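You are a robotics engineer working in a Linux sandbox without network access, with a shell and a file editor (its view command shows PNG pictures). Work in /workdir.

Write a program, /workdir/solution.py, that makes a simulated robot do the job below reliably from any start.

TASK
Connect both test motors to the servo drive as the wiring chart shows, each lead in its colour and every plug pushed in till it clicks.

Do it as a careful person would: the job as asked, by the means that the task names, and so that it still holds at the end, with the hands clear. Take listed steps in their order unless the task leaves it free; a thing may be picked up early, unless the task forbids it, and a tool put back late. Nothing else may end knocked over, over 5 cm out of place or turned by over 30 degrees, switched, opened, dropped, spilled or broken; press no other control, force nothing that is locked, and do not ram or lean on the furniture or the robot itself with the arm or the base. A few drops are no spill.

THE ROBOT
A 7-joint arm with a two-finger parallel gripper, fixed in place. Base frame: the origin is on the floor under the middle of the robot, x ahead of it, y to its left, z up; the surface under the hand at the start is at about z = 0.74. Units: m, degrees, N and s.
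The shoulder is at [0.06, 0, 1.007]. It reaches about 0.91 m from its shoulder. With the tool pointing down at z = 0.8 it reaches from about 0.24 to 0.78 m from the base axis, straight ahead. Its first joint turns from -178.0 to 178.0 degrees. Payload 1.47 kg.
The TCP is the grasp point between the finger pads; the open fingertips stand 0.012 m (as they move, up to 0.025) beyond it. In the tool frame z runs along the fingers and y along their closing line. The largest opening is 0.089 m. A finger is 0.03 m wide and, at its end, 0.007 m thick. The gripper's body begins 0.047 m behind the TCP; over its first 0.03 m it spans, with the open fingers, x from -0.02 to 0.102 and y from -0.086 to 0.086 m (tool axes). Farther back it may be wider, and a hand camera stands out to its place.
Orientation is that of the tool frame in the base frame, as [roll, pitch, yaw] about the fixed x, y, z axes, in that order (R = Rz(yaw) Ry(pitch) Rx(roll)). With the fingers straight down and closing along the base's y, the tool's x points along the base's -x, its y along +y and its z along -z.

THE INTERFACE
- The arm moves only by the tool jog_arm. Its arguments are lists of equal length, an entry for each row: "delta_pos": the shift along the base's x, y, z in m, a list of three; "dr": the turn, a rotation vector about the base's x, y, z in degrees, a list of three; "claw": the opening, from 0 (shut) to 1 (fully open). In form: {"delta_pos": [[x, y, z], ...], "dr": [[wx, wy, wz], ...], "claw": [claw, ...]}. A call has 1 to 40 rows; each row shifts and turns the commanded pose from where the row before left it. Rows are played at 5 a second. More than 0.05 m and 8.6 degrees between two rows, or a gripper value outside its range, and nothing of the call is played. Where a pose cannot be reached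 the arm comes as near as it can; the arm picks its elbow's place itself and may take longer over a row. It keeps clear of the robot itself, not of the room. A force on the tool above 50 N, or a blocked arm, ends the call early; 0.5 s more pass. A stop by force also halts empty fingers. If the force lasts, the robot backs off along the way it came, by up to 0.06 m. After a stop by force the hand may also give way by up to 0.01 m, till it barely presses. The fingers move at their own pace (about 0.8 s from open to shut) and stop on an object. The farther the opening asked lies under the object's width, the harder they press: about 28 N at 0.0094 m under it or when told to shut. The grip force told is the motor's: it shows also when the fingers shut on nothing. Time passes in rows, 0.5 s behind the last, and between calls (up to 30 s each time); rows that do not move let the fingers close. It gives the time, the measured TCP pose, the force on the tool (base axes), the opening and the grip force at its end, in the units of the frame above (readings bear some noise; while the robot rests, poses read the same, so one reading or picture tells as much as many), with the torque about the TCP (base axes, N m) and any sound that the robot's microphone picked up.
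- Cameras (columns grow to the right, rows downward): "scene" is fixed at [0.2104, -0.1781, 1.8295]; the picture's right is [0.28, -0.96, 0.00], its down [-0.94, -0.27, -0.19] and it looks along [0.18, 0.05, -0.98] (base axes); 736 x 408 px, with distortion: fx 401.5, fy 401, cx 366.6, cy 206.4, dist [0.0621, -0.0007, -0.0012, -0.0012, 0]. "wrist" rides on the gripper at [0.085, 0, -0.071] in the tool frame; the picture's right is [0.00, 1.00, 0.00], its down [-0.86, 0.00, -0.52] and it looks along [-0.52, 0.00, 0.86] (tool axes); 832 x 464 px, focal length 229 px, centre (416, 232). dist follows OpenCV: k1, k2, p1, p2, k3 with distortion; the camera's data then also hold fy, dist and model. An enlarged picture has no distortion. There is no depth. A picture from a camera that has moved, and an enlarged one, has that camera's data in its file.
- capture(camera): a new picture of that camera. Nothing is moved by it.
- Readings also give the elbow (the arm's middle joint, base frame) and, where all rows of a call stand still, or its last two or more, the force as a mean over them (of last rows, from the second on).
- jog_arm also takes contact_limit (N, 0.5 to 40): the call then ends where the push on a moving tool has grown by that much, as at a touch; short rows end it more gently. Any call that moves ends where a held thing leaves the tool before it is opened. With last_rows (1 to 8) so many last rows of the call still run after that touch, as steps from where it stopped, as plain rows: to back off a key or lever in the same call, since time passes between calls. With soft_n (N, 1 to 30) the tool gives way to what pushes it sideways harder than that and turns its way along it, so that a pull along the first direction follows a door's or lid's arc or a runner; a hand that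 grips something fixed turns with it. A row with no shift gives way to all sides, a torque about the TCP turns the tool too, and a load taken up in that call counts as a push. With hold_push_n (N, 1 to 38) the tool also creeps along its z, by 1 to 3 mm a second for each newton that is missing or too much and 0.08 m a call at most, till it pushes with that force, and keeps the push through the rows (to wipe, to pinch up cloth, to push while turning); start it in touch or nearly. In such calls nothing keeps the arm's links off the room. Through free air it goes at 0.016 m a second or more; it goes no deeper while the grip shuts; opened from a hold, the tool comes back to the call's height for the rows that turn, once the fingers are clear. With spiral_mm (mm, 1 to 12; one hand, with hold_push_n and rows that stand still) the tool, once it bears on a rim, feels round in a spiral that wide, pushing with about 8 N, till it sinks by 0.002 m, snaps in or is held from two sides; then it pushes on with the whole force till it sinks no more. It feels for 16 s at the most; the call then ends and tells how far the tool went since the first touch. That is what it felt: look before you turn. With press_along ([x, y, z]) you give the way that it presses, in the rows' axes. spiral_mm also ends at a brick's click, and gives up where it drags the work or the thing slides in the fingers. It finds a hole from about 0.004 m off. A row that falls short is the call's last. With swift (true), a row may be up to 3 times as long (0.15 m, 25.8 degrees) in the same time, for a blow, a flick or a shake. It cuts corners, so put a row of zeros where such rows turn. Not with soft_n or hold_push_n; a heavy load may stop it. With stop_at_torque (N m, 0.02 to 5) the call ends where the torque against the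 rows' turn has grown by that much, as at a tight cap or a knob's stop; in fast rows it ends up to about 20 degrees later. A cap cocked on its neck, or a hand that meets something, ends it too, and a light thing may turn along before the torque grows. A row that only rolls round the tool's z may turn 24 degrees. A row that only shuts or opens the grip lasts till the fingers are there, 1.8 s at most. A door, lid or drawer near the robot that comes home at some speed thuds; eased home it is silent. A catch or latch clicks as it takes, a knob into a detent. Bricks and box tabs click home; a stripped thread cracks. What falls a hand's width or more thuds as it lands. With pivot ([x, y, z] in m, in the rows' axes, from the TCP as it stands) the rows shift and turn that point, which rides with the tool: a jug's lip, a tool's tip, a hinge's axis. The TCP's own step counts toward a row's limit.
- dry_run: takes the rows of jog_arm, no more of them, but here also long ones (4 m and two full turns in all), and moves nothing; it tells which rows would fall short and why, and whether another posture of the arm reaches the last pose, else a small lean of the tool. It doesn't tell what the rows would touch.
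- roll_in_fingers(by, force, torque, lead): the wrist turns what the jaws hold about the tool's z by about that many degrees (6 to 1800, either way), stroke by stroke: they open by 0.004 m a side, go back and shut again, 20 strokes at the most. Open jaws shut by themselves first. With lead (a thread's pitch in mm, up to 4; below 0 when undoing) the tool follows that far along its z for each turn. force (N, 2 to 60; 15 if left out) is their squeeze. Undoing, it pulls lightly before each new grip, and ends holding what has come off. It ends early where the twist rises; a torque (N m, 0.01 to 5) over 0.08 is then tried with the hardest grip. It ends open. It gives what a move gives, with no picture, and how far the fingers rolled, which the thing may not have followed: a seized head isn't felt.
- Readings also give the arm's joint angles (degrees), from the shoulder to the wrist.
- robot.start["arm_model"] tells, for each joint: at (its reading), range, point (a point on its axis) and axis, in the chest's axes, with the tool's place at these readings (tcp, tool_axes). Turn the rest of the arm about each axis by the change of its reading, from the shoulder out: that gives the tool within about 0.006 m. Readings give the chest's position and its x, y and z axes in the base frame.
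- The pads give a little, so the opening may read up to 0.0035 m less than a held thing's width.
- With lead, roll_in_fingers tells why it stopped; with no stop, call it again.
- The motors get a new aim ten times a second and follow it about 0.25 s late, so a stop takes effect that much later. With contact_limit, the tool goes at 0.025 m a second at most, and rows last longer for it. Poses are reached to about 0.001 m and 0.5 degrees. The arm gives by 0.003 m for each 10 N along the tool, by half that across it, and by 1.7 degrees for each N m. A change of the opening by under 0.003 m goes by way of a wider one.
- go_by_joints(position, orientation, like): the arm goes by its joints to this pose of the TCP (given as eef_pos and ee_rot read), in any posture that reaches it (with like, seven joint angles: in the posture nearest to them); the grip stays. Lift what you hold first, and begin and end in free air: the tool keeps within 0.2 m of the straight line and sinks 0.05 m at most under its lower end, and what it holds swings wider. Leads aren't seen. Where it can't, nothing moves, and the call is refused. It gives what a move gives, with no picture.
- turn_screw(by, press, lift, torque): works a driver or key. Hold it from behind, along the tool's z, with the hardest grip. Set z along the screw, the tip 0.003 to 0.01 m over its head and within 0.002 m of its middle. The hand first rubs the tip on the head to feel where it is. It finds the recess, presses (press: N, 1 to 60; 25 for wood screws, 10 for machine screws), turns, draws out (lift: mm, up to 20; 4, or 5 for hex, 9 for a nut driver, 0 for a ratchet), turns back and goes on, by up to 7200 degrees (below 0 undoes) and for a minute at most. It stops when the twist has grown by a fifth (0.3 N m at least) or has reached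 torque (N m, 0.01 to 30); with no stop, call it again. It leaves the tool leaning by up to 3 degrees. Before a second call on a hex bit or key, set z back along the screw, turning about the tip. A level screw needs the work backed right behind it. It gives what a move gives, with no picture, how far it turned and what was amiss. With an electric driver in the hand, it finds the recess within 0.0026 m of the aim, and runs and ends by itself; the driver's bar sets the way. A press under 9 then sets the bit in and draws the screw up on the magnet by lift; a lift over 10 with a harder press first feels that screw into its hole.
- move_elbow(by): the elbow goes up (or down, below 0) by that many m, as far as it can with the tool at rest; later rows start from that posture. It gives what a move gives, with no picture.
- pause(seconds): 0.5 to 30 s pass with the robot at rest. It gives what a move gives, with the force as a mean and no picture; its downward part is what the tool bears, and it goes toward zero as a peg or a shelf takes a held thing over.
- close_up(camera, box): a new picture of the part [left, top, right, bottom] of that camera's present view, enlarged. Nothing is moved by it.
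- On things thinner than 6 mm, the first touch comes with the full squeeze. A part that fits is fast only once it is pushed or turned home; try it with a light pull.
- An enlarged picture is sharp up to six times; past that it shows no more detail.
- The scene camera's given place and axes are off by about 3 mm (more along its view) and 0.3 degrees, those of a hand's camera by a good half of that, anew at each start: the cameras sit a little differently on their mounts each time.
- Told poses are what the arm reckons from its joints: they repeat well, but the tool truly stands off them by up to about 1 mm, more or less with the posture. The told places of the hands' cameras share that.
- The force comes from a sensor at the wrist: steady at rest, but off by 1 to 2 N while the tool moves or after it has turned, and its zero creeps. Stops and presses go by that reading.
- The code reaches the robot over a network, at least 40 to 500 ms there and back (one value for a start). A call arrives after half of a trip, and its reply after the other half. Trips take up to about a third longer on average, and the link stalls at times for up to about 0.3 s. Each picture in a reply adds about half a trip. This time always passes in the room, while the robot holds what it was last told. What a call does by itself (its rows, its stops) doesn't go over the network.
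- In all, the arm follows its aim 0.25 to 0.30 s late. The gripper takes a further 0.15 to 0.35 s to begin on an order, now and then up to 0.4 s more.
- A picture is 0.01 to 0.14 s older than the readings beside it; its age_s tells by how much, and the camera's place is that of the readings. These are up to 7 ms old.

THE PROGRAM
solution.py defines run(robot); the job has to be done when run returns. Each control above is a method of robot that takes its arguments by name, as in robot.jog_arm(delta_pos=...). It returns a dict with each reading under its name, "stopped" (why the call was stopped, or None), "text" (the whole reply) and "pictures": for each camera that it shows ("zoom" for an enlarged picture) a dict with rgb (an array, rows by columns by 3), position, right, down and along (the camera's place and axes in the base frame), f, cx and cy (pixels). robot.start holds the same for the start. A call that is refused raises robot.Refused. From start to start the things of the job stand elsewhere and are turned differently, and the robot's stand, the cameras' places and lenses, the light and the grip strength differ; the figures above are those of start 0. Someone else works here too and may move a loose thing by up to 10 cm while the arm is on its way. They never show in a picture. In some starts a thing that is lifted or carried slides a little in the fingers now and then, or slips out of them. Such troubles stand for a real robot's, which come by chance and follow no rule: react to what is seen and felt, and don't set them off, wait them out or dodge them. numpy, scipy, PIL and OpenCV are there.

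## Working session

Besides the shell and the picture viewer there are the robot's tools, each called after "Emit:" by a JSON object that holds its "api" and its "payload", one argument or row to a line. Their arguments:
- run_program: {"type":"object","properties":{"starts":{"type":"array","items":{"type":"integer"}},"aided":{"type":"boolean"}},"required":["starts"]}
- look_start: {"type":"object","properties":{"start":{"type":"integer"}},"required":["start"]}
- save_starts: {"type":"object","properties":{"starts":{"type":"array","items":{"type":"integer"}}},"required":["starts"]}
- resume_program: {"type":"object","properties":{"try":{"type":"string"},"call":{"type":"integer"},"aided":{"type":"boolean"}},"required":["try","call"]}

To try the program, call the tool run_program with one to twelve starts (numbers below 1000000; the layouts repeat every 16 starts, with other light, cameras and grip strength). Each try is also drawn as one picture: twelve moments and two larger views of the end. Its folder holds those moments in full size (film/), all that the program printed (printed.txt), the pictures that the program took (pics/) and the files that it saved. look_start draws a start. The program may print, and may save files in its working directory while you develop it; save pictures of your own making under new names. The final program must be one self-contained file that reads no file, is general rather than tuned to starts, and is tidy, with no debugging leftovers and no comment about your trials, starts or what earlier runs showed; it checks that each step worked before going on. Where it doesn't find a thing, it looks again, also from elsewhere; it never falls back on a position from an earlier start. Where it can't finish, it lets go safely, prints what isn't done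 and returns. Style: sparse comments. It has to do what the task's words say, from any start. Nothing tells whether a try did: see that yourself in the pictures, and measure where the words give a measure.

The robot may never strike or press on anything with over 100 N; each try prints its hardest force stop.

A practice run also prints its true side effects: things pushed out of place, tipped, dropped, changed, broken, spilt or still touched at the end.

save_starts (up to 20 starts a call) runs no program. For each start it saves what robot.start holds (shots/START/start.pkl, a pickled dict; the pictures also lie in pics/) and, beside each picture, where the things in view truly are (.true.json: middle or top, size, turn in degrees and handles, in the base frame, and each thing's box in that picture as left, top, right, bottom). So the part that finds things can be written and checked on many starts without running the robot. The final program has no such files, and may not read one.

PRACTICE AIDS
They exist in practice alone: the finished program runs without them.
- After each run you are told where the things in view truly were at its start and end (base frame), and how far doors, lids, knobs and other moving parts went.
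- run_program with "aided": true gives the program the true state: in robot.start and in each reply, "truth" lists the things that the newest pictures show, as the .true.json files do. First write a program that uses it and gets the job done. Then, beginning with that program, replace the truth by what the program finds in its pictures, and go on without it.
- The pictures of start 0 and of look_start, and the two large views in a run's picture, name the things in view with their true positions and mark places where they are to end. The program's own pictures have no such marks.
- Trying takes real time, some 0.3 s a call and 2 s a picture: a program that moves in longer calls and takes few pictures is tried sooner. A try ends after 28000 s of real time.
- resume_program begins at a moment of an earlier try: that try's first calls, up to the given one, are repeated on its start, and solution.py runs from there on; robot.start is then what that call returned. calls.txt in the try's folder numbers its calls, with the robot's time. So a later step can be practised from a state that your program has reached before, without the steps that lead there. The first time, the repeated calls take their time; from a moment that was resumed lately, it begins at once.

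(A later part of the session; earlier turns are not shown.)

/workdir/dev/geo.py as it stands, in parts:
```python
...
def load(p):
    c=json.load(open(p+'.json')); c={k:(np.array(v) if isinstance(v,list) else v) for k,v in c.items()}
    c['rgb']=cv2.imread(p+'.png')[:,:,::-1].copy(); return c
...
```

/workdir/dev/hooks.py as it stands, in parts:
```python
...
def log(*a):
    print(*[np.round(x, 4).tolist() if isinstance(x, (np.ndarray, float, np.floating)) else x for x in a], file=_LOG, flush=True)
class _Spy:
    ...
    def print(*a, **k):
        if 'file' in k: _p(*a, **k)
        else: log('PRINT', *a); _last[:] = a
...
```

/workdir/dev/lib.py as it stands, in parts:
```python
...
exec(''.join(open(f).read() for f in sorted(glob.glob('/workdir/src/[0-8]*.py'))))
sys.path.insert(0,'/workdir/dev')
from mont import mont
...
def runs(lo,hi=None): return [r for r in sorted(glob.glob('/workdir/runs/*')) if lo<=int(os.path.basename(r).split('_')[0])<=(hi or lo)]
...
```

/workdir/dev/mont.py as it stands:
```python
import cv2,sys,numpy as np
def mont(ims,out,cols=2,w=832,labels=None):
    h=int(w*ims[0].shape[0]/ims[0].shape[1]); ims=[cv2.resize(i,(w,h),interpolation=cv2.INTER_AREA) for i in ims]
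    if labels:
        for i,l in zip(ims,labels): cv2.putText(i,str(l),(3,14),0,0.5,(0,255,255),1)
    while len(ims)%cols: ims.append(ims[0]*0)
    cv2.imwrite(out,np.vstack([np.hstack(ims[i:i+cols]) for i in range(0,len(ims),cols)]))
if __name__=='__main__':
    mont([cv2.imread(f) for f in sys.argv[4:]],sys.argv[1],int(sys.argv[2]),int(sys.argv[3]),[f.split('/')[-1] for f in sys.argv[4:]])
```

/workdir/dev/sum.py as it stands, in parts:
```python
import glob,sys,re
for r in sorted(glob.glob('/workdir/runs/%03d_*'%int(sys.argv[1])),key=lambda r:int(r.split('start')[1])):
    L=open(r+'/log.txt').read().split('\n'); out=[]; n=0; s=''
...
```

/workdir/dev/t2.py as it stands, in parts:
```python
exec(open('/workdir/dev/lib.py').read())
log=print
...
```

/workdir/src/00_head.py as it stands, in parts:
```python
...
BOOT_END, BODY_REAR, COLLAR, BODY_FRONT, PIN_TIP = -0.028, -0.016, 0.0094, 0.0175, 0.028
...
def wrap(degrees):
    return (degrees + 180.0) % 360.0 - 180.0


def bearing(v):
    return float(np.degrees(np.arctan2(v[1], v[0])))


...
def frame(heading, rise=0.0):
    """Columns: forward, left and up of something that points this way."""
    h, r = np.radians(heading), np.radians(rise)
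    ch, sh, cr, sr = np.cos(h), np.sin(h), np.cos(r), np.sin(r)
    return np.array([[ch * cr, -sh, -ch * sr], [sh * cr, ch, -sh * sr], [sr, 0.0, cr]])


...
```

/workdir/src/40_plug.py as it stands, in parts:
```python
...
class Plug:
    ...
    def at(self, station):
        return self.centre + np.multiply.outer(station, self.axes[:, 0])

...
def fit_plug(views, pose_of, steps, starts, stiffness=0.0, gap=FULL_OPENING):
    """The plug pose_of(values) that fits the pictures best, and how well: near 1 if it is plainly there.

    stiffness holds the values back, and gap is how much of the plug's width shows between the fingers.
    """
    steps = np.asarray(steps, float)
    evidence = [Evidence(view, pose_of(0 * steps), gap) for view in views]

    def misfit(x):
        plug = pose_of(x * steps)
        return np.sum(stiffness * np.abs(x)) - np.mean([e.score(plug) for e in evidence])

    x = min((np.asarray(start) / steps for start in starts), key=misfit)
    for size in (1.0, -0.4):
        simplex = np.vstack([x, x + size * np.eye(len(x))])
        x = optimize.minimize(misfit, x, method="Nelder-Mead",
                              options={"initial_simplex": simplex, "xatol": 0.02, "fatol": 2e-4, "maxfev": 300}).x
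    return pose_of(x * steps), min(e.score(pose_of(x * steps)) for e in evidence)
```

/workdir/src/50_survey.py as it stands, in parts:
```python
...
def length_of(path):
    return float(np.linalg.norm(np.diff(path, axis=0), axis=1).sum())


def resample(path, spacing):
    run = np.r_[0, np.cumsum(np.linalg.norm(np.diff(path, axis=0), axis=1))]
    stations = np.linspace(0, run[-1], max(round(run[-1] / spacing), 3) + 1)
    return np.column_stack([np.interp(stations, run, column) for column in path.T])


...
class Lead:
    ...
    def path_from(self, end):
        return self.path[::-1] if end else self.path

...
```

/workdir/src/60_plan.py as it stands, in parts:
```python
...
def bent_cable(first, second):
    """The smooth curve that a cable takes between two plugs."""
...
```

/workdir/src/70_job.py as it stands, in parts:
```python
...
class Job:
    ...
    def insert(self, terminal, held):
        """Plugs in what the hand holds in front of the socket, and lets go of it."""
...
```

View /workdir/v/a.png

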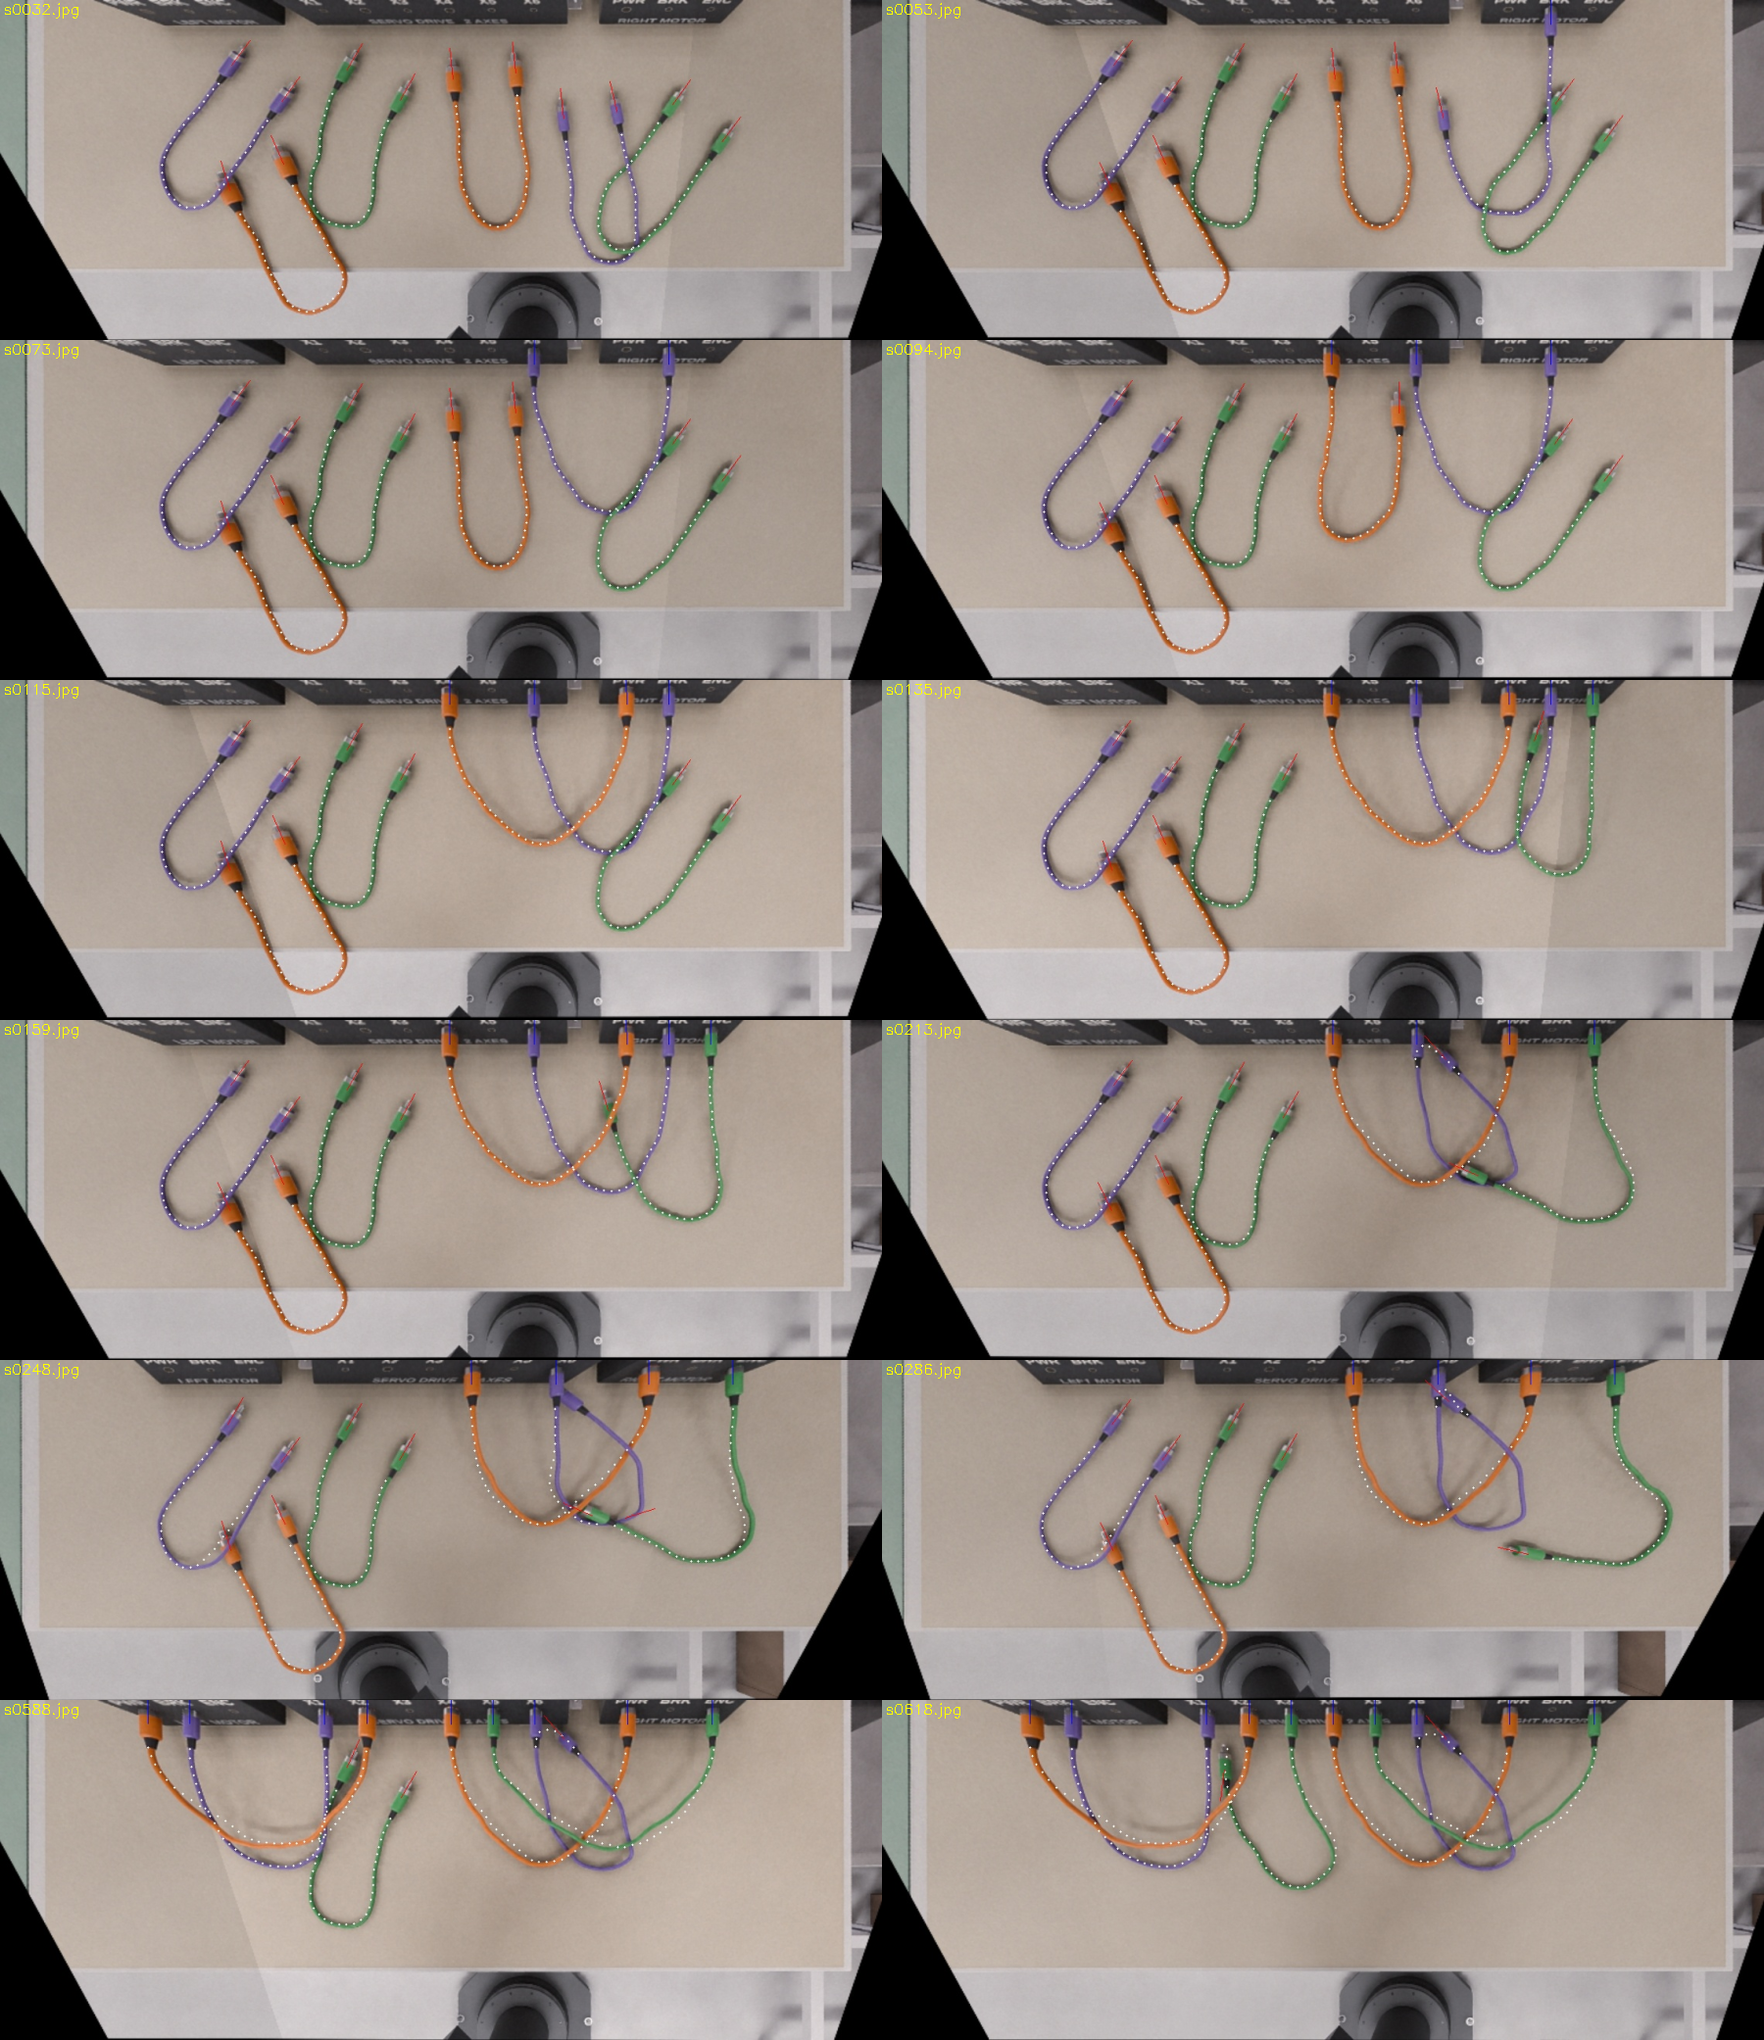

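```bash
cd /workdir/runs && f(){ awk -v a="#$2 " -v b="#$3 " 'index($0,a){p=1} p{print} index($0,b){exit}' $1/log.txt | sed 's/ J \[[^]]*\]//' | cut -c1-200; echo; }; f 015_start4 165 184; f 015_start18 373 383; f 015_start22 168 182; f 015_start22 376 386;  f 015_start22 450 461; f 015_start24 340 350
```

```text
    #165 jog t 299.8 [0.5501, 0.2923, 0.8903] F [0.0, -0.8, 0.1] w 0.0203 
    #166 jog t 301.4 [0.5623, 0.3227, 0.8898] F [0.3, -0.2, -0.3] w 0.0136 
    #167 look 0167_look_down_on
   pinch 0.0008 0.028 0.0068
    #168 jog t 303.5 [0.5267, 0.2465, 0.8352] F [-0.2, -0.7, 0.5] w 0.0136 
    #169 jog t 307.2 [0.5269, 0.2465, 0.7659] F [-0.9, -0.9, 2.1] w 0.0136 6.0
    #170 jog t 308.8 [0.5263, 0.2474, 0.7656] F [-0.7, 0.5, 2.2] w 0.004 
    #171 jog t 310.1 [0.527, 0.2464, 0.7706] F [-0.4, -0.3, -0.2] w 0.004 
    #172 jog t 312.8 [0.5013, 0.2186, 0.7724] F [2.5, 2.2, 0.5] w 0.004 5.0 stopped in row 10: the force on the tool changed by as much as was asked; the commanded pose now lies on the row's line, as 
    #173 jog t 313.9 [0.5015, 0.2194, 0.7681] F [2.9, 2.3, 0.2] w 0.004 6.0
    #174 jog t 315.3 [0.501, 0.2187, 0.7671] F [1.5, 1.8, 0.3] w 0.0136 
    #175 jog t 316.8 [0.5012, 0.2188, 0.767] F [1.0, 1.8, 0.0] w 0.0408 
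    #176 jog t 318.0 [0.501, 0.2187, 0.8046] F [0.8, 1.2, -0.5] w 0.0403 
    #177 jog t 321.3 [0.5009, 0.2183, 0.8038] F [-0.2, 0.2, -0.4] w 0.0595 
    #178 jog t 322.7 [0.502, 0.2217, 0.8693] F [4.2, 5.8, -4.1] w 0.0595 
    #179 jog t 325.2 [0.5018, 0.2245, 0.8693] F [0.6, 3.3, -2.5] w 0.088 
    #180 jog t 327.4 [0.4925, 0.3021, 1.1004] F [-0.2, 0.2, 0.1] w 0.0888  heard: pop
    #181 look 0181_survey
    #182 look 0182_survey
   survey s0182 369/0.08 377/0.00 359/0.20 241/1.16 367/-0.21 373/-0.20 {10}
    #183 jog t 333.1 [0.3944, 0.404, 1.1007] F [0.9, -0.2, -0.1] w 0.0888 
    #184 look 0184_survey

    #373 look 0373_examine
   examine [-0.1595, 0.0679, 0.7466] 18.4 1.0 score 0.76 err mm [-1.2, 0.7, 0.6] yaw 0.3 tilt 90
   room -0.006 0.0061 True [0.0, 0.0, 1.0]
   room -0.003 0.0037 True [0.0, 0.0, 1.0]
   room -0.01 0.0096 True [0.0, 0.0, 1.0]
   room -0.014 0.013 True [0.0, 0.0, 1.0]
    #374 jog t 733.7 [0.4239, -0.0462, 0.8111] F [5.7, 4.9, 0.2] w 0.0216 
    #375 jog t 736.9 [0.4266, -0.0451, 0.7708] F [2.7, 2.8, 3.5] w 0.0213 6.0 stopped in row 10: the force on the tool changed by as much as was asked; the commanded pose now lies on the row's line, a
PRINT The plug for X1: the fingers met something on their way down.
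TROUBLE the fingers met something on their way down
    #376 jog t 738.9 [0.427, -0.0447, 0.7713] F [2.9, 1.4, 1.0] w 0.0403 
    #377 jog t 740.2 [0.4255, -0.0458, 0.803] F [1.1, 0.7, 0.0] w 0.04 
    #378 jog t 741.8 [0.4258, -0.0457, 0.8032] F [0.5, 0.4, 0.1] w 0.0599 
    #379 jog t 743.3 [0.4286, -0.045, 0.8712] F [8.6, 1.5, -4.6] w 0.0591 
    #380 jog t 746.0 [0.4339, -0.0456, 0.8718] F [10.4, -3.4, -6.4] w 0.0868 
    #381 jog t 748.5 [0.4614, -0.2833, 1.0988] F [-0.3, 0.1, -0.1] w 0.0888  heard: pop
    #382 look 0382_survey
    #383 look 0383_survey

    #168 dry every row is in reach
    #169 jog t 270.6 [0.4962, -0.1707, 0.8255] F [1.4, -4.9, 0.1] w 0.0128 10.0 stopped in row 15: the force on the tool changed by as much as was asked; the commanded pose now lies on the row's line,
    #170 dry every row is in reach
    #171 jog t 272.1 [0.4953, -0.1804, 0.8256] F [-0.2, -0.6, 0.5] w 0.0128 10.0
    #172 jog t 275.2 [0.4955, -0.1803, 0.7675] F [0.1, -1.2, 1.2] w 0.0128 6.0
    #173 jog t 276.5 [0.4953, -0.1799, 0.7678] F [-0.5, -2.7, 0.6] w 0.0223 
    #174 jog t 278.0 [0.4953, -0.1812, 0.7677] F [-0.3, -4.0, 0.9] w 0.04 
    #175 jog t 279.1 [0.4947, -0.1804, 0.8039] F [-0.1, -3.8, -0.2] w 0.04 
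    #176 jog t 280.6 [0.494, -0.1813, 0.8034] F [-0.3, -4.5, -0.8] w 0.0597 
    #177 jog t 281.9 [0.4942, -0.1809, 0.8679] F [0.3, -5.4, -2.7] w 0.0597 
    #178 jog t 283.6 [0.4939, -0.1807, 0.8679] F [-0.3, 0.2, -0.2] w 0.0887 
PRINT The plug for X5: it was held back on the way to the socket.
TROUBLE it was held back on the way to the socket
    #179 jog t 284.5 [0.4956, -0.1791, 0.8715] F [0.0, -0.1, 0.0] w 0.0887 
    #180 jog t 286.4 [0.4653, -0.1831, 1.0997] F [0.0, -0.3, -0.8] w 0.0887 
    #181 look 0181_survey
    #182 look 0182_survey

    #376 jog t 626.4 [0.5066, 0.1684, 0.8241] F [0.8, -0.6, -0.3] w 0.0168 10.0
    #377 jog t 629.8 [0.5065, 0.1678, 0.769] F [-0.2, -0.1, 1.2] w 0.0168 6.0 stopped in row 12: the force on the tool changed by as much as was asked; the commanded pose now lies on the row's line, a
    #378 jog t 631.1 [0.5065, 0.1677, 0.7693] F [0.2, -0.1, 1.0] w 0.0264 
    #379 jog t 632.4 [0.5064, 0.1677, 0.7694] F [-0.2, -0.1, 1.1] w 0.0391 
    #380 jog t 634.3 [0.5063, 0.1674, 0.8047] F [-0.3, 0.4, 0.0] w 0.0397 
    #381 jog t 636.3 [0.5063, 0.1674, 0.8047] F [-0.2, 0.2, 0.2] w 0.0597 
    #382 jog t 637.7 [0.5066, 0.1684, 0.8699] F [-0.4, 0.4, 0.0] w 0.0597 
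    #383 jog t 639.2 [0.5066, 0.1676, 0.8697] F [-0.2, 0.3, 0.2] w 0.0884 
PRINT The plug for X2: it was held back on the way to the socket.
TROUBLE it was held back on the way to the socket
    #384 jog t 642.0 [0.4659, -0.1827, 1.1004] F [0.4, -0.4, -0.4] w 0.0884 
    #385 look 0385_survey
    #386 look 0386_survey

    #450 jog t 762.6 [0.5602, 0.0618, 0.9096] F [-0.2, 0.6, 0.3] w 0.0887 
    #451 jog t 764.2 [0.4903, 0.001, 1.0079] F [0.4, 0.6, 0.2] w 0.0887 
    #452 go_ t 771.7 [0.4899, 0.0004, 1.0072] F [1.0, 0.1, 0.7] w 0.0887 
    #453 jog t 774.1 [0.5591, 0.2723, 0.8643] F [-0.3, 0.6, 0.1] w 0.0887 
    #454 look 0454_look_at_front
   inspect left PWR 0.0029 0.7203 True
   inspect left BRK -0.0006 0.8554 True
   inspect left ENC -0.0005 0.8738 True
    #455 jog t 775.9 [0.563, 0.3213, 0.8646] F [-0.2, -0.1, -0.2] w 0.0252 
    #456 jog t 777.0 [0.5642, 0.3214, 0.8455] F [0.2, 0.1, 0.2] w 0.0252 
    #457 jog t 779.7 [0.5632, 0.3209, 0.7999] F [0.1, 0.0, -0.2] w 0.0252 6.0
    #458 jog t 781.0 [0.5633, 0.3217, 0.8002] F [0.1, 2.4, 0.0] w 0.0168 
    #459 jog t 783.8 [0.5436, 0.3229, 0.8003] F [0.0, 0.1, 0.0] w 0.0168  heard: pop
    #460 look 0460_look_in_hand
   inhand [-0.0401, 0.3356, 0.7819] -0.2 -0.6 score 0.6 err mm [-1.9, -0.0, 0.9] yaw -0.0 tilt 92
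   held moved [-0.0004, 0.0001, -0.0005] -0.0 -0.6391
    #461 jog t 785.5 [0.5518, 0.322, 0.8] F [0.2, 0.0, -0.3] w 0.0168 

    #340 jog t 549.5 [0.5611, -0.136, 0.8658] F [0.1, -0.1, 0.0] w 0.0888 
    #341 look 0341_look_at_front
   inspect X4 0.0 0.7964 True
   inspect X5 0.0001 0.862 True
   inspect X6 0.0004 0.8422 True
    #342 jog t 552.1 [0.5605, -0.347, 0.8657] F [-0.2, -0.1, -0.2] w 0.0888 
    #343 look 0343_look_at_front
   inspect right PWR -0.0003 0.8163 True
   inspect right BRK 0.0026 0.8463 True
   inspect right ENC -0.0004 0.8539 True
    #344 jog t 554.1 [0.5657, -0.3477, 0.8658] F [0.1, 0.0, -0.4] w 0.0213 
    #345 jog t 555.0 [0.5652, -0.3479, 0.8448] F [-0.3, -0.2, -0.1] w 0.0213 
    #346 jog t 557.7 [0.5655, -0.3474, 0.7993] F [0.2, 0.0, -0.1] w 0.0213 6.0
    #347 jog t 559.1 [0.5654, -0.3469, 0.7991] F [0.0, 1.5, 0.0] w 0.0132 
    #348 jog t 561.2 [0.5459, -0.3475, 0.7997] F [0.3, -0.1, -0.3] w 0.0132  heard: pop
    #349 look 0349_look_in_hand
   inhand [-0.0395, -0.2853, 0.7812] 0.1 1.3 score 0.84 err mm [-21.7, -410.4, -0.8] yaw 1.1 tilt 91
   held moved [-0.0004, 0.0001, -0.0004] -0.1999 1.4363
    #350 jog t 562.9 [0.5543, -0.3471, 0.7994] F [0.0, 0.0, 0.1] w 0.0132 
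```

```bash
cd /workdir/runs && cat > /workdir/dev/seq.py <<'EOF'
import sys,cv2,glob,re,numpy as np
sys.path.insert(0,'/workdir/dev')
# seq.py rundir side(l/r/a) first last : the survey before each piece of work
r,side,lo,hi=sys.argv[1],sys.argv[2],int(sys.argv[3]),int(sys.argv[4])
ims=[];s=None;first=None
for l in open('/workdir/runs/'+r+'/log.txt'):
    if l.startswith('   survey'):
        s=l.split()[1]; first=first or s
    if l.startswith('WORK'):
        if lo<=int(first[1:])<=hi:
            im=cv2.imread('/workdir/runs/%s/%s.jpg'%(r,first)); w=im.shape[1]
            im=np.ascontiguousarray({'l':im[:400,60:660],'r':im[:400,w-660:w-60],'a':im}[side])
            cv2.putText(im,first+' '+l[5:l.index(' [')],(4,im.shape[0]-8),0,0.6,(0,0,0),2); ims.append(im)
        first=None
c=4 if side!='a' else 2
ims=[cv2.resize(i,None,fx=.75,fy=.75,interpolation=cv2.INTER_AREA) for i in ims]
while len(ims)%c: ims.append(0*ims[0])
cv2.imwrite(sys.argv[5] if len(sys.argv)>5 else '/workdir/v/a.png',np.vstack([np.hstack(ims[i:i+c]) for i in range(0,len(ims),c)]))
EOF
cd /workdir; python3 dev/seq.py 015_start22 r 0 190 v/1.png; python3 dev/seq.py 015_start22 l 191 500 v/2.png;  python3 dev/seq.py 015_start24 r 0 190 v/3.png; python3 -c "
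import cv2,numpy as np
cv2.imwrite('v/a.png',np.vstack([cv2.imread('v/%d.png'%i) for i in (1,2,3)]))"
```

```text
(no output)
```

View /workdir/v/a.png

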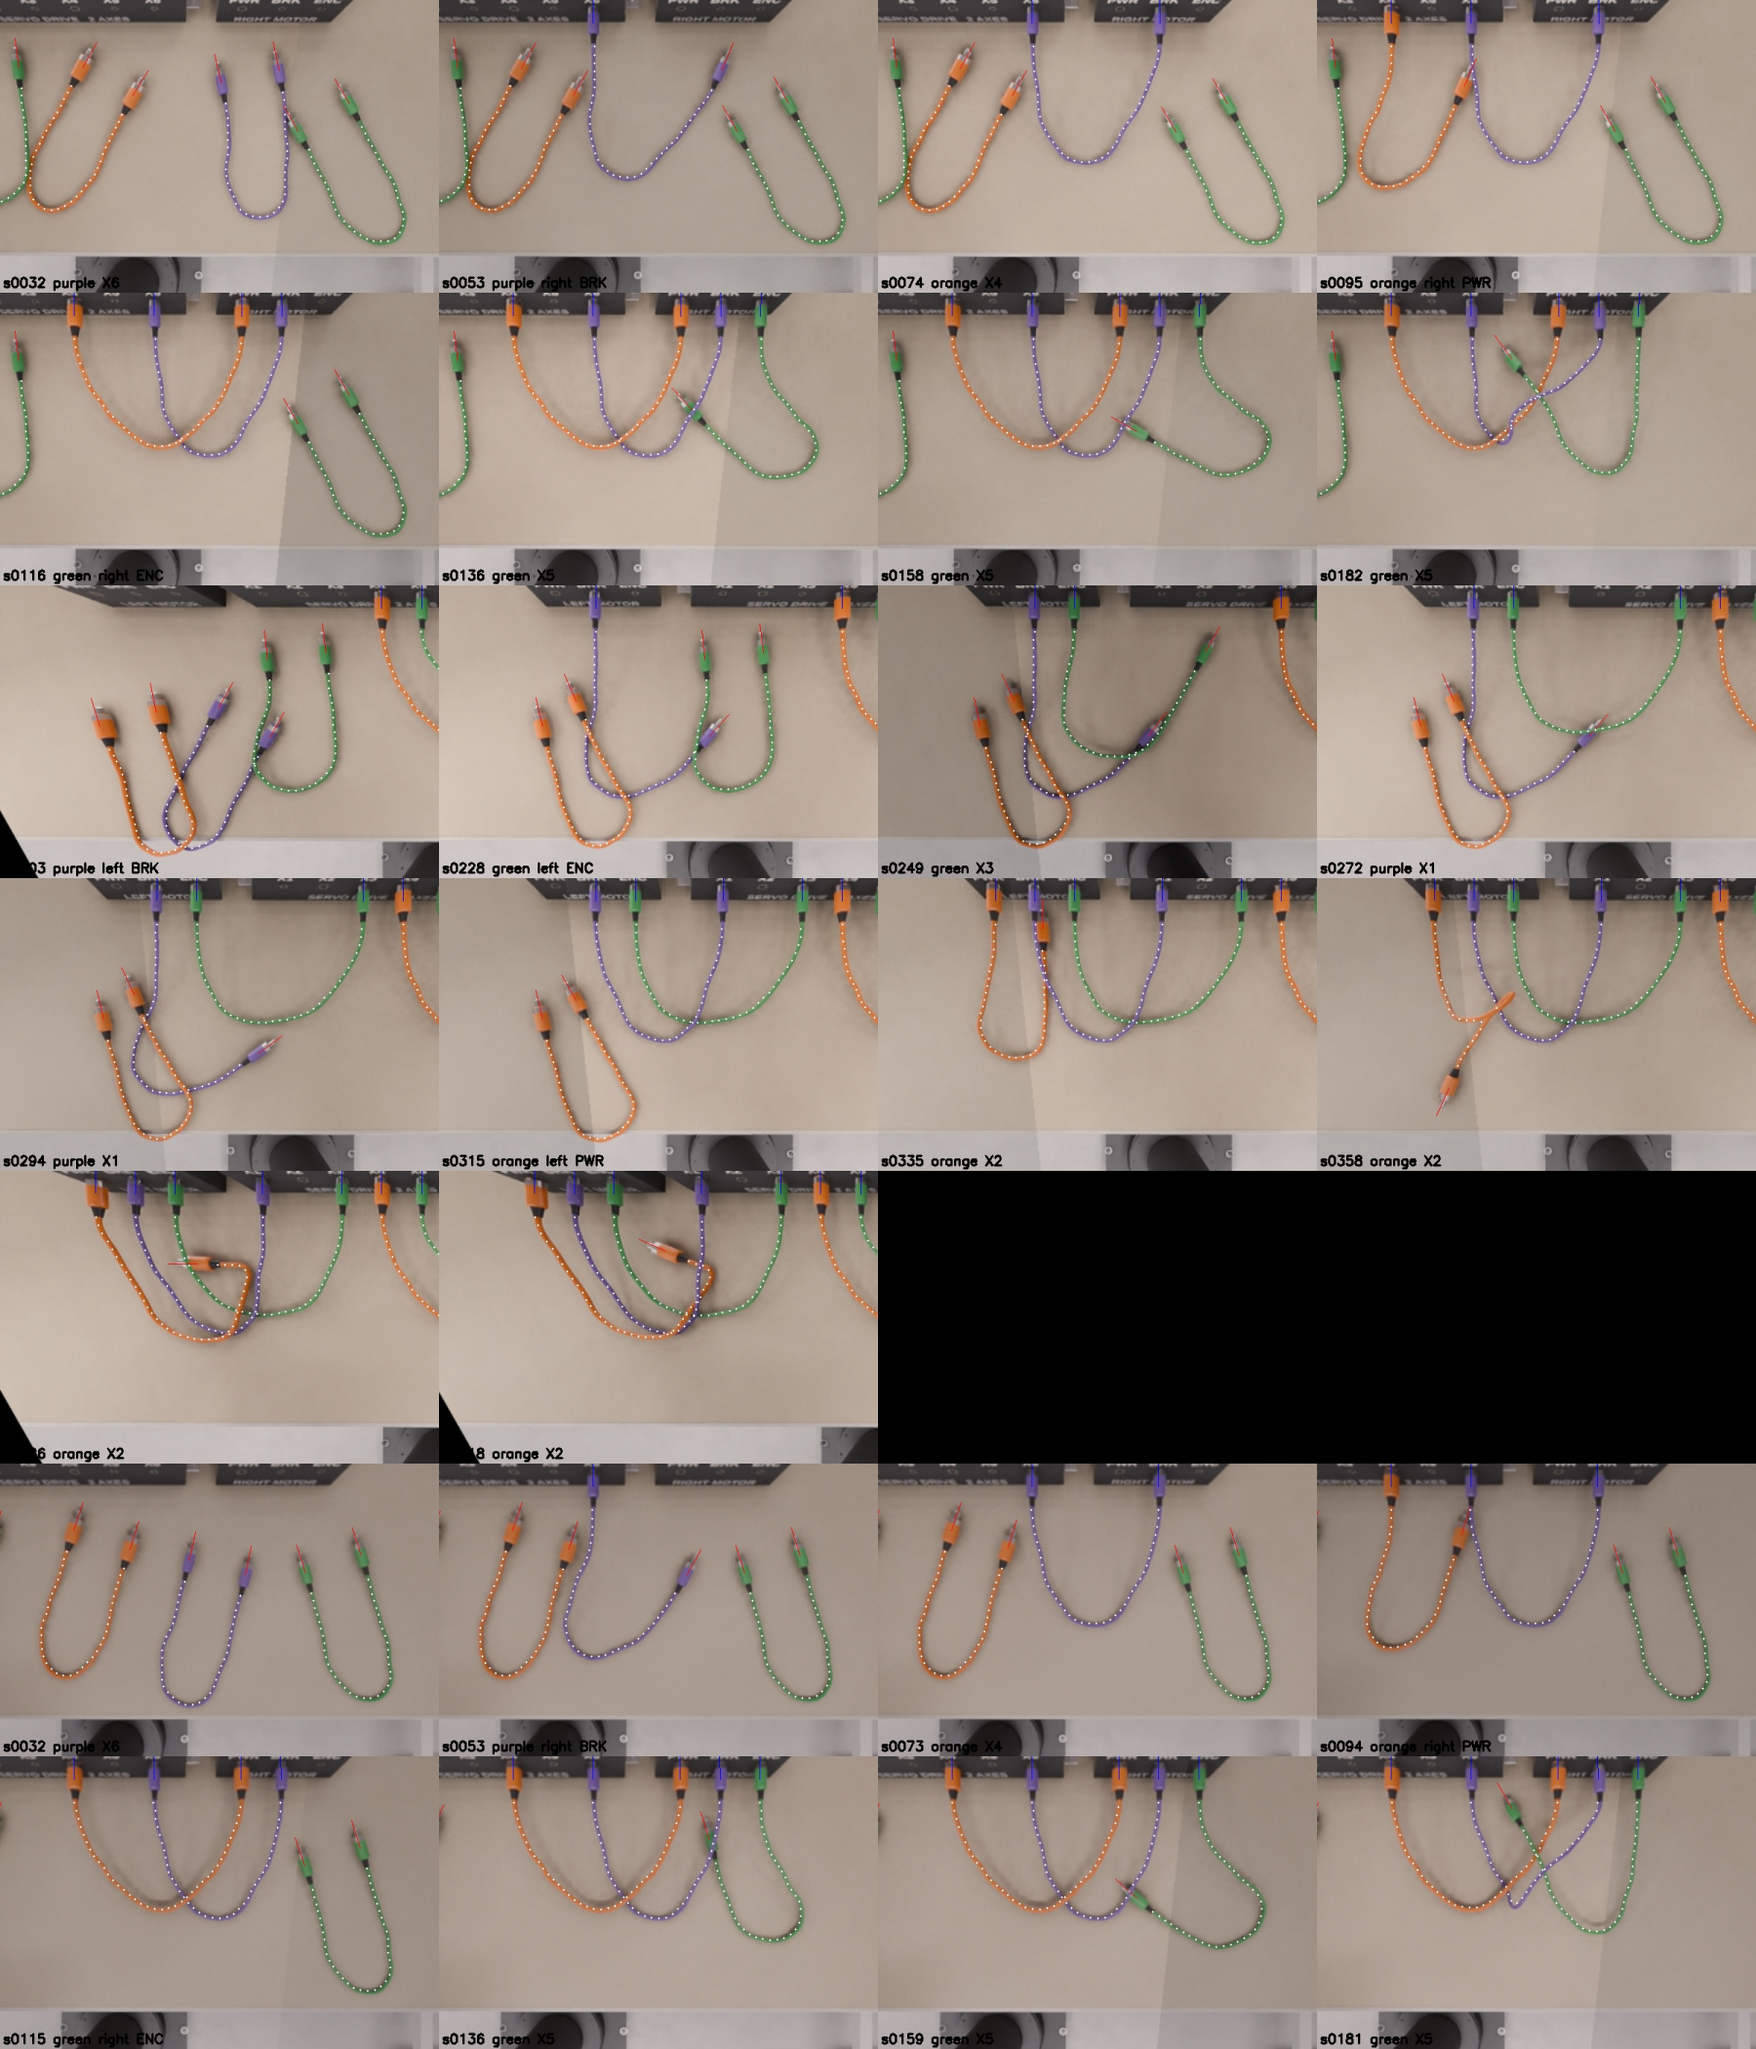

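```bash
cd /workdir && cat > dev/moves.py <<'EOF'
exec(open('/workdir/dev/lib.py').read())
def states(r):
    out=[]
    fs=sorted(glob.glob(r+'/l[0-9]*.pkl'))
    if fs:
        for f in fs:
            out.append((f[-8:-4],[Lead([Plug(c,p,h,0.0,t) for c,p,h,t in ends],path,g) for g,path,ends in pickle.load(open(f,'rb'))]))
    return out
def moves(lo,hi):
    M=[]
    for r in runs(lo,hi):
        S=states(r)
        for (n0,A),(n1,B) in zip(S,S[1:]):
            if not 15<int(n1)-int(n0)<32: continue
            for a in A:
                for b in B:
                    if set(a.goals)!=set(b.goals): continue
                    if a.goals!=b.goals: b=Lead(b.ends[::-1],b.path[::-1],b.goals[::-1])
                    new=[e for e in (0,1) if a.ends[e].terminal is None and b.ends[e].terminal is not None]
                    if len(new)==1 and abs(length_of(a.path)-.37)<.03 and abs(length_of(b.path)-.37)<.04:
                        M.append((r.split('/')[-1]+' '+n0,a,b,new[0],A))
    return M
def draw(M,pred=None,cols=7):
    ims=[]
    for tag,a,b,e,A in M:
        im=np.full((250,270,3),255,np.uint8); cy=np.mean([p.centre[1] for p in a.ends+b.ends])
        px=lambda P:np.int32(np.c_[135-(np.atleast_2d(P)[:,1]-cy)*620,5-np.atleast_2d(P)[:,0]*620])
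        def ld(l,col):
            cv2.polylines(im,[px(l.path)],False,col,1,cv2.LINE_AA)
            for p in l.ends: cv2.polylines(im,[px(p.at(np.array([BOOT_END,PIN_TIP])))],False,col,3,cv2.LINE_AA)
        for o in A: ld(o,(225,225,225))
        ld(a,(120,120,120)); ld(b,{'orange':(0,120,255),'green':(0,170,0),'purple':(200,0,120)}[a.ends[0].colour])
        if pred: ld(pred(a,e,b.ends[e]),(0,0,255))
        cv2.putText(im,tag.replace('start',''),(2,245),0,0.4,(0,0,0)); ims.append(im)
    while len(ims)%cols: ims.append(0*ims[0])
    cv2.imwrite('/workdir/v/a.png',np.vstack([np.hstack(ims[i:i+cols]) for i in range(0,len(ims),cols)]))
if __name__=='__main__':
    M=moves(9,99); F=[m for m in M if m[1].ends[1-m[3]].terminal is None]
    print(len(M),len(F)); draw(F[:56])
EOF
python3 dev/moves.py
```

```text
65 35
```

View /workdir/v/a.png

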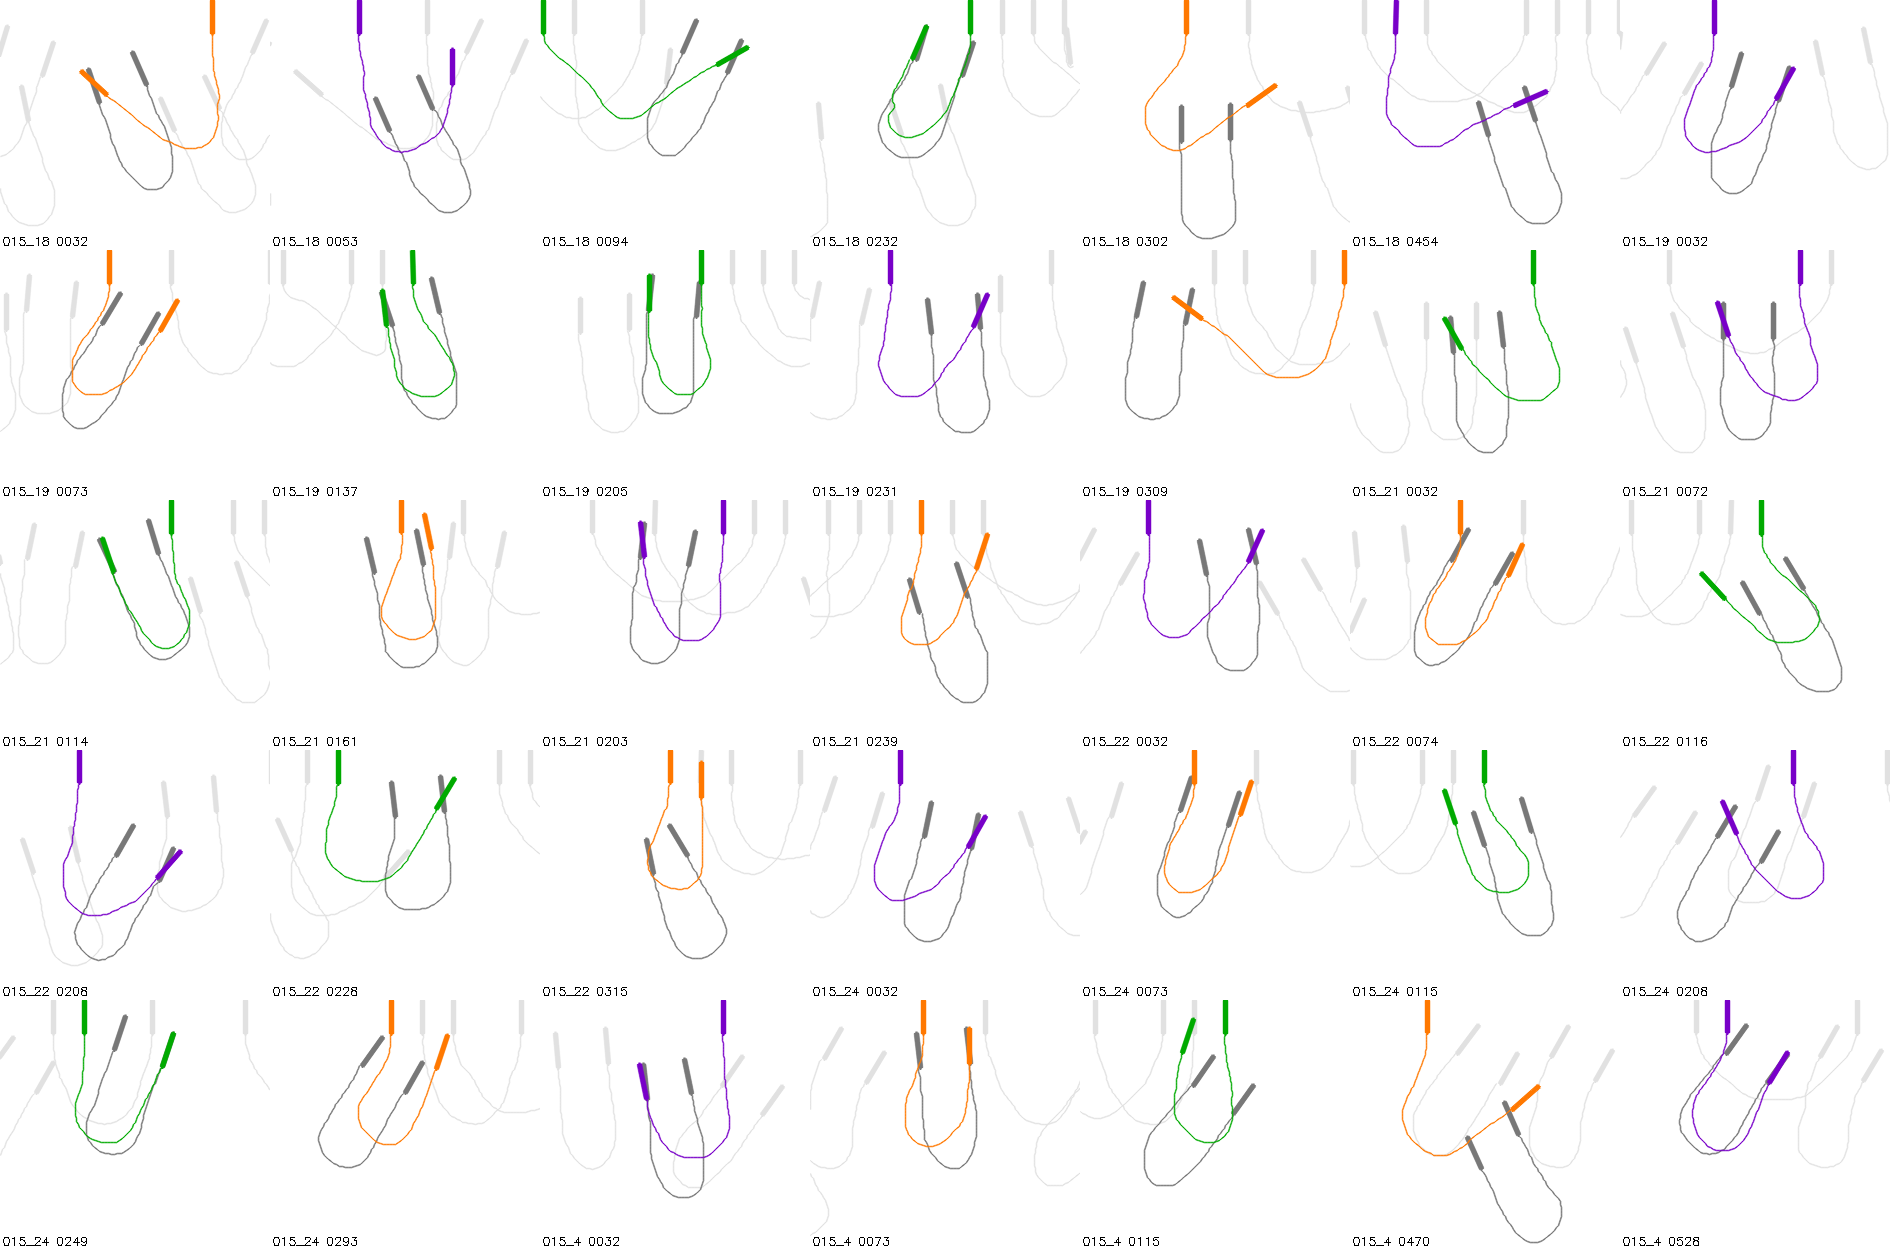

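```bash
cd /workdir && cat > dev/fitm.py <<'EOF'
exec(open('/workdir/dev/moves.py').read().replace("__name__=='__main__'","0"))
P=dict(orange=[1.0,0.1,0.5,0.3],thin=[0.3,0.1,0.5,0.3])
def carried(lead,end,target,P=P):
    partner=lead.ends[1-end]
    stiff,drag,yld,keep=P['orange' if partner.colour=='orange' else 'thin']
    n=16
    old=resample(lead.path_from(end),length_of(lead.path)/n)[:,:2]
    old=np.vstack([old,partner.at(0.012)[:2]])
    st=np.diff(old,axis=0)
    a0=np.unwrap(np.r_[np.radians(lead.ends[end].heading+180),np.arctan2(st[:,1],st[:,0])])
    bends=np.diff(a0)
    links=np.r_[np.full(n,0.365/n),0.04]
    fixed=partner.terminal is not None
    grip=np.r_[np.zeros(5),np.full(n-6,drag),1,1]
    if fixed: grip[-6:]=[0,0,0,0,100,100]
    start=target.at(BOOT_END)[:2]
    def shape(b):
        a=np.radians(target.heading+180)+np.cumsum(b)
        return start+np.cumsum(links[:,None]*np.c_[np.cos(a),np.sin(a)],0)
    def work(b):
        pts=shape(b); d=pts-old[1:]; s=np.sqrt((d*d).sum(1)+0.003**2)
        e=b-bends*(1-keep); r=np.sqrt(e*e+yld**2)
        F=np.cumsum((d*(grip/s)[:,None])[::-1],0)[::-1]
        seg=np.diff(np.vstack([start,pts]),axis=0)
        g=np.cumsum((seg[:,0]*F[:,1]-seg[:,1]*F[:,0])[::-1])[::-1]
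        return 0.1*stiff*r.sum()+grip@s, 0.1*stiff*e/r+g
    b0=bends+np.radians(lead.ends[end].heading-target.heading)*np.r_[np.full(8,1/8),np.zeros(n-7)]
    pts=shape(optimize.minimize(work,b0,jac=True,method='BFGS',options=dict(gtol=1e-4)).x)
    h=bearing(pts[-1]-pts[-2])
    q=partner if fixed else Plug(partner.colour,np.r_[pts[-2],partner.centre[2]]-BOOT_END*frame(h)[:,0],h)
    return Lead([target,q],np.c_[np.vstack([start,pts[:-1]]),np.zeros(n+1)])
def errs(M,P):
    E=[]
    for tag,a,b,e,A in M:
        p=carried(a,e,b.ends[e],P)
        d=np.linalg.norm(resample(p.path,.005)[:,None,:2]-b.path[None,:,:2],axis=2).min(0)
        E.append([np.linalg.norm((p.ends[1].centre-b.ends[1-e].centre)[:2]),abs(wrap(p.ends[1].heading-b.ends[1-e].heading)),d.mean(),np.linalg.norm((a.ends[1-e].centre-b.ends[1-e].centre)[:2])])
    return np.array(E)
if __name__=='__main__':
  M=moves(9,99); F=[m for m in M if m[1].ends[1-m[3]].terminal is None]; S=[m for m in M if m[1].ends[1-m[3]].terminal is not None]
  for k in P:
    sub=[m for m in F if (m[1].ends[0].colour=='orange')==(k=='orange')]
    def f(x):
        E=errs(sub,{k:np.r_[np.exp(x[:3]),x[3]]}); return (E[:,0]+E[:,1]*0.0003+E[:,2]).mean()
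    x0=np.r_[np.log(P[k][:3]),P[k][3]]
    r=optimize.minimize(f,x0,method='Nelder-Mead',options=dict(maxfev=120,initial_simplex=np.vstack([x0,x0+np.diag([.7,.7,.7,.3])])))
    P[k]=np.r_[np.exp(r.x[:3]),r.x[3]]; t=time.time(); E=errs(sub,P); print(k,P[k],len(sub),E.mean(0),E.max(0),(time.time()-t)/len(sub))
    sub=[m for m in S if (m[1].ends[0].colour=='orange')==(k=='orange')]; E=errs(sub,P); print('  second',E[:,2].mean(),np.median(E[:,2]),np.median([np.linalg.norm(bent_cable(*b.ends)[:,None,:2]-b.path[None,:,:2],axis=2).min(0).mean() for _,a,b,e,A in sub]))
  draw(F[:56],carried)
EOF
time python3 dev/fitm.py
```

```text
orange [7.1042 0.0924 0.477  0.0252] 12 [0.0125 8.5959 0.0055 0.0441] [ 0.0368 31.0691  0.0133  0.1045] 0.001728673775990804
  second 0.004591948955650991 0.004488254512789128 0.0048323439817630634
thin [ 2.3205  0.154   0.2875 -0.0212] 23 [0.011  8.9714 0.0078 0.0136] [ 0.0355 46.0812  0.0234  0.0645] 0.001935285070668096
  second 0.005823148255198101 0.00477342049938985 0.005037669985555474
real	0m11.491s
user	0m11.540s
sys	0m0.084s
```

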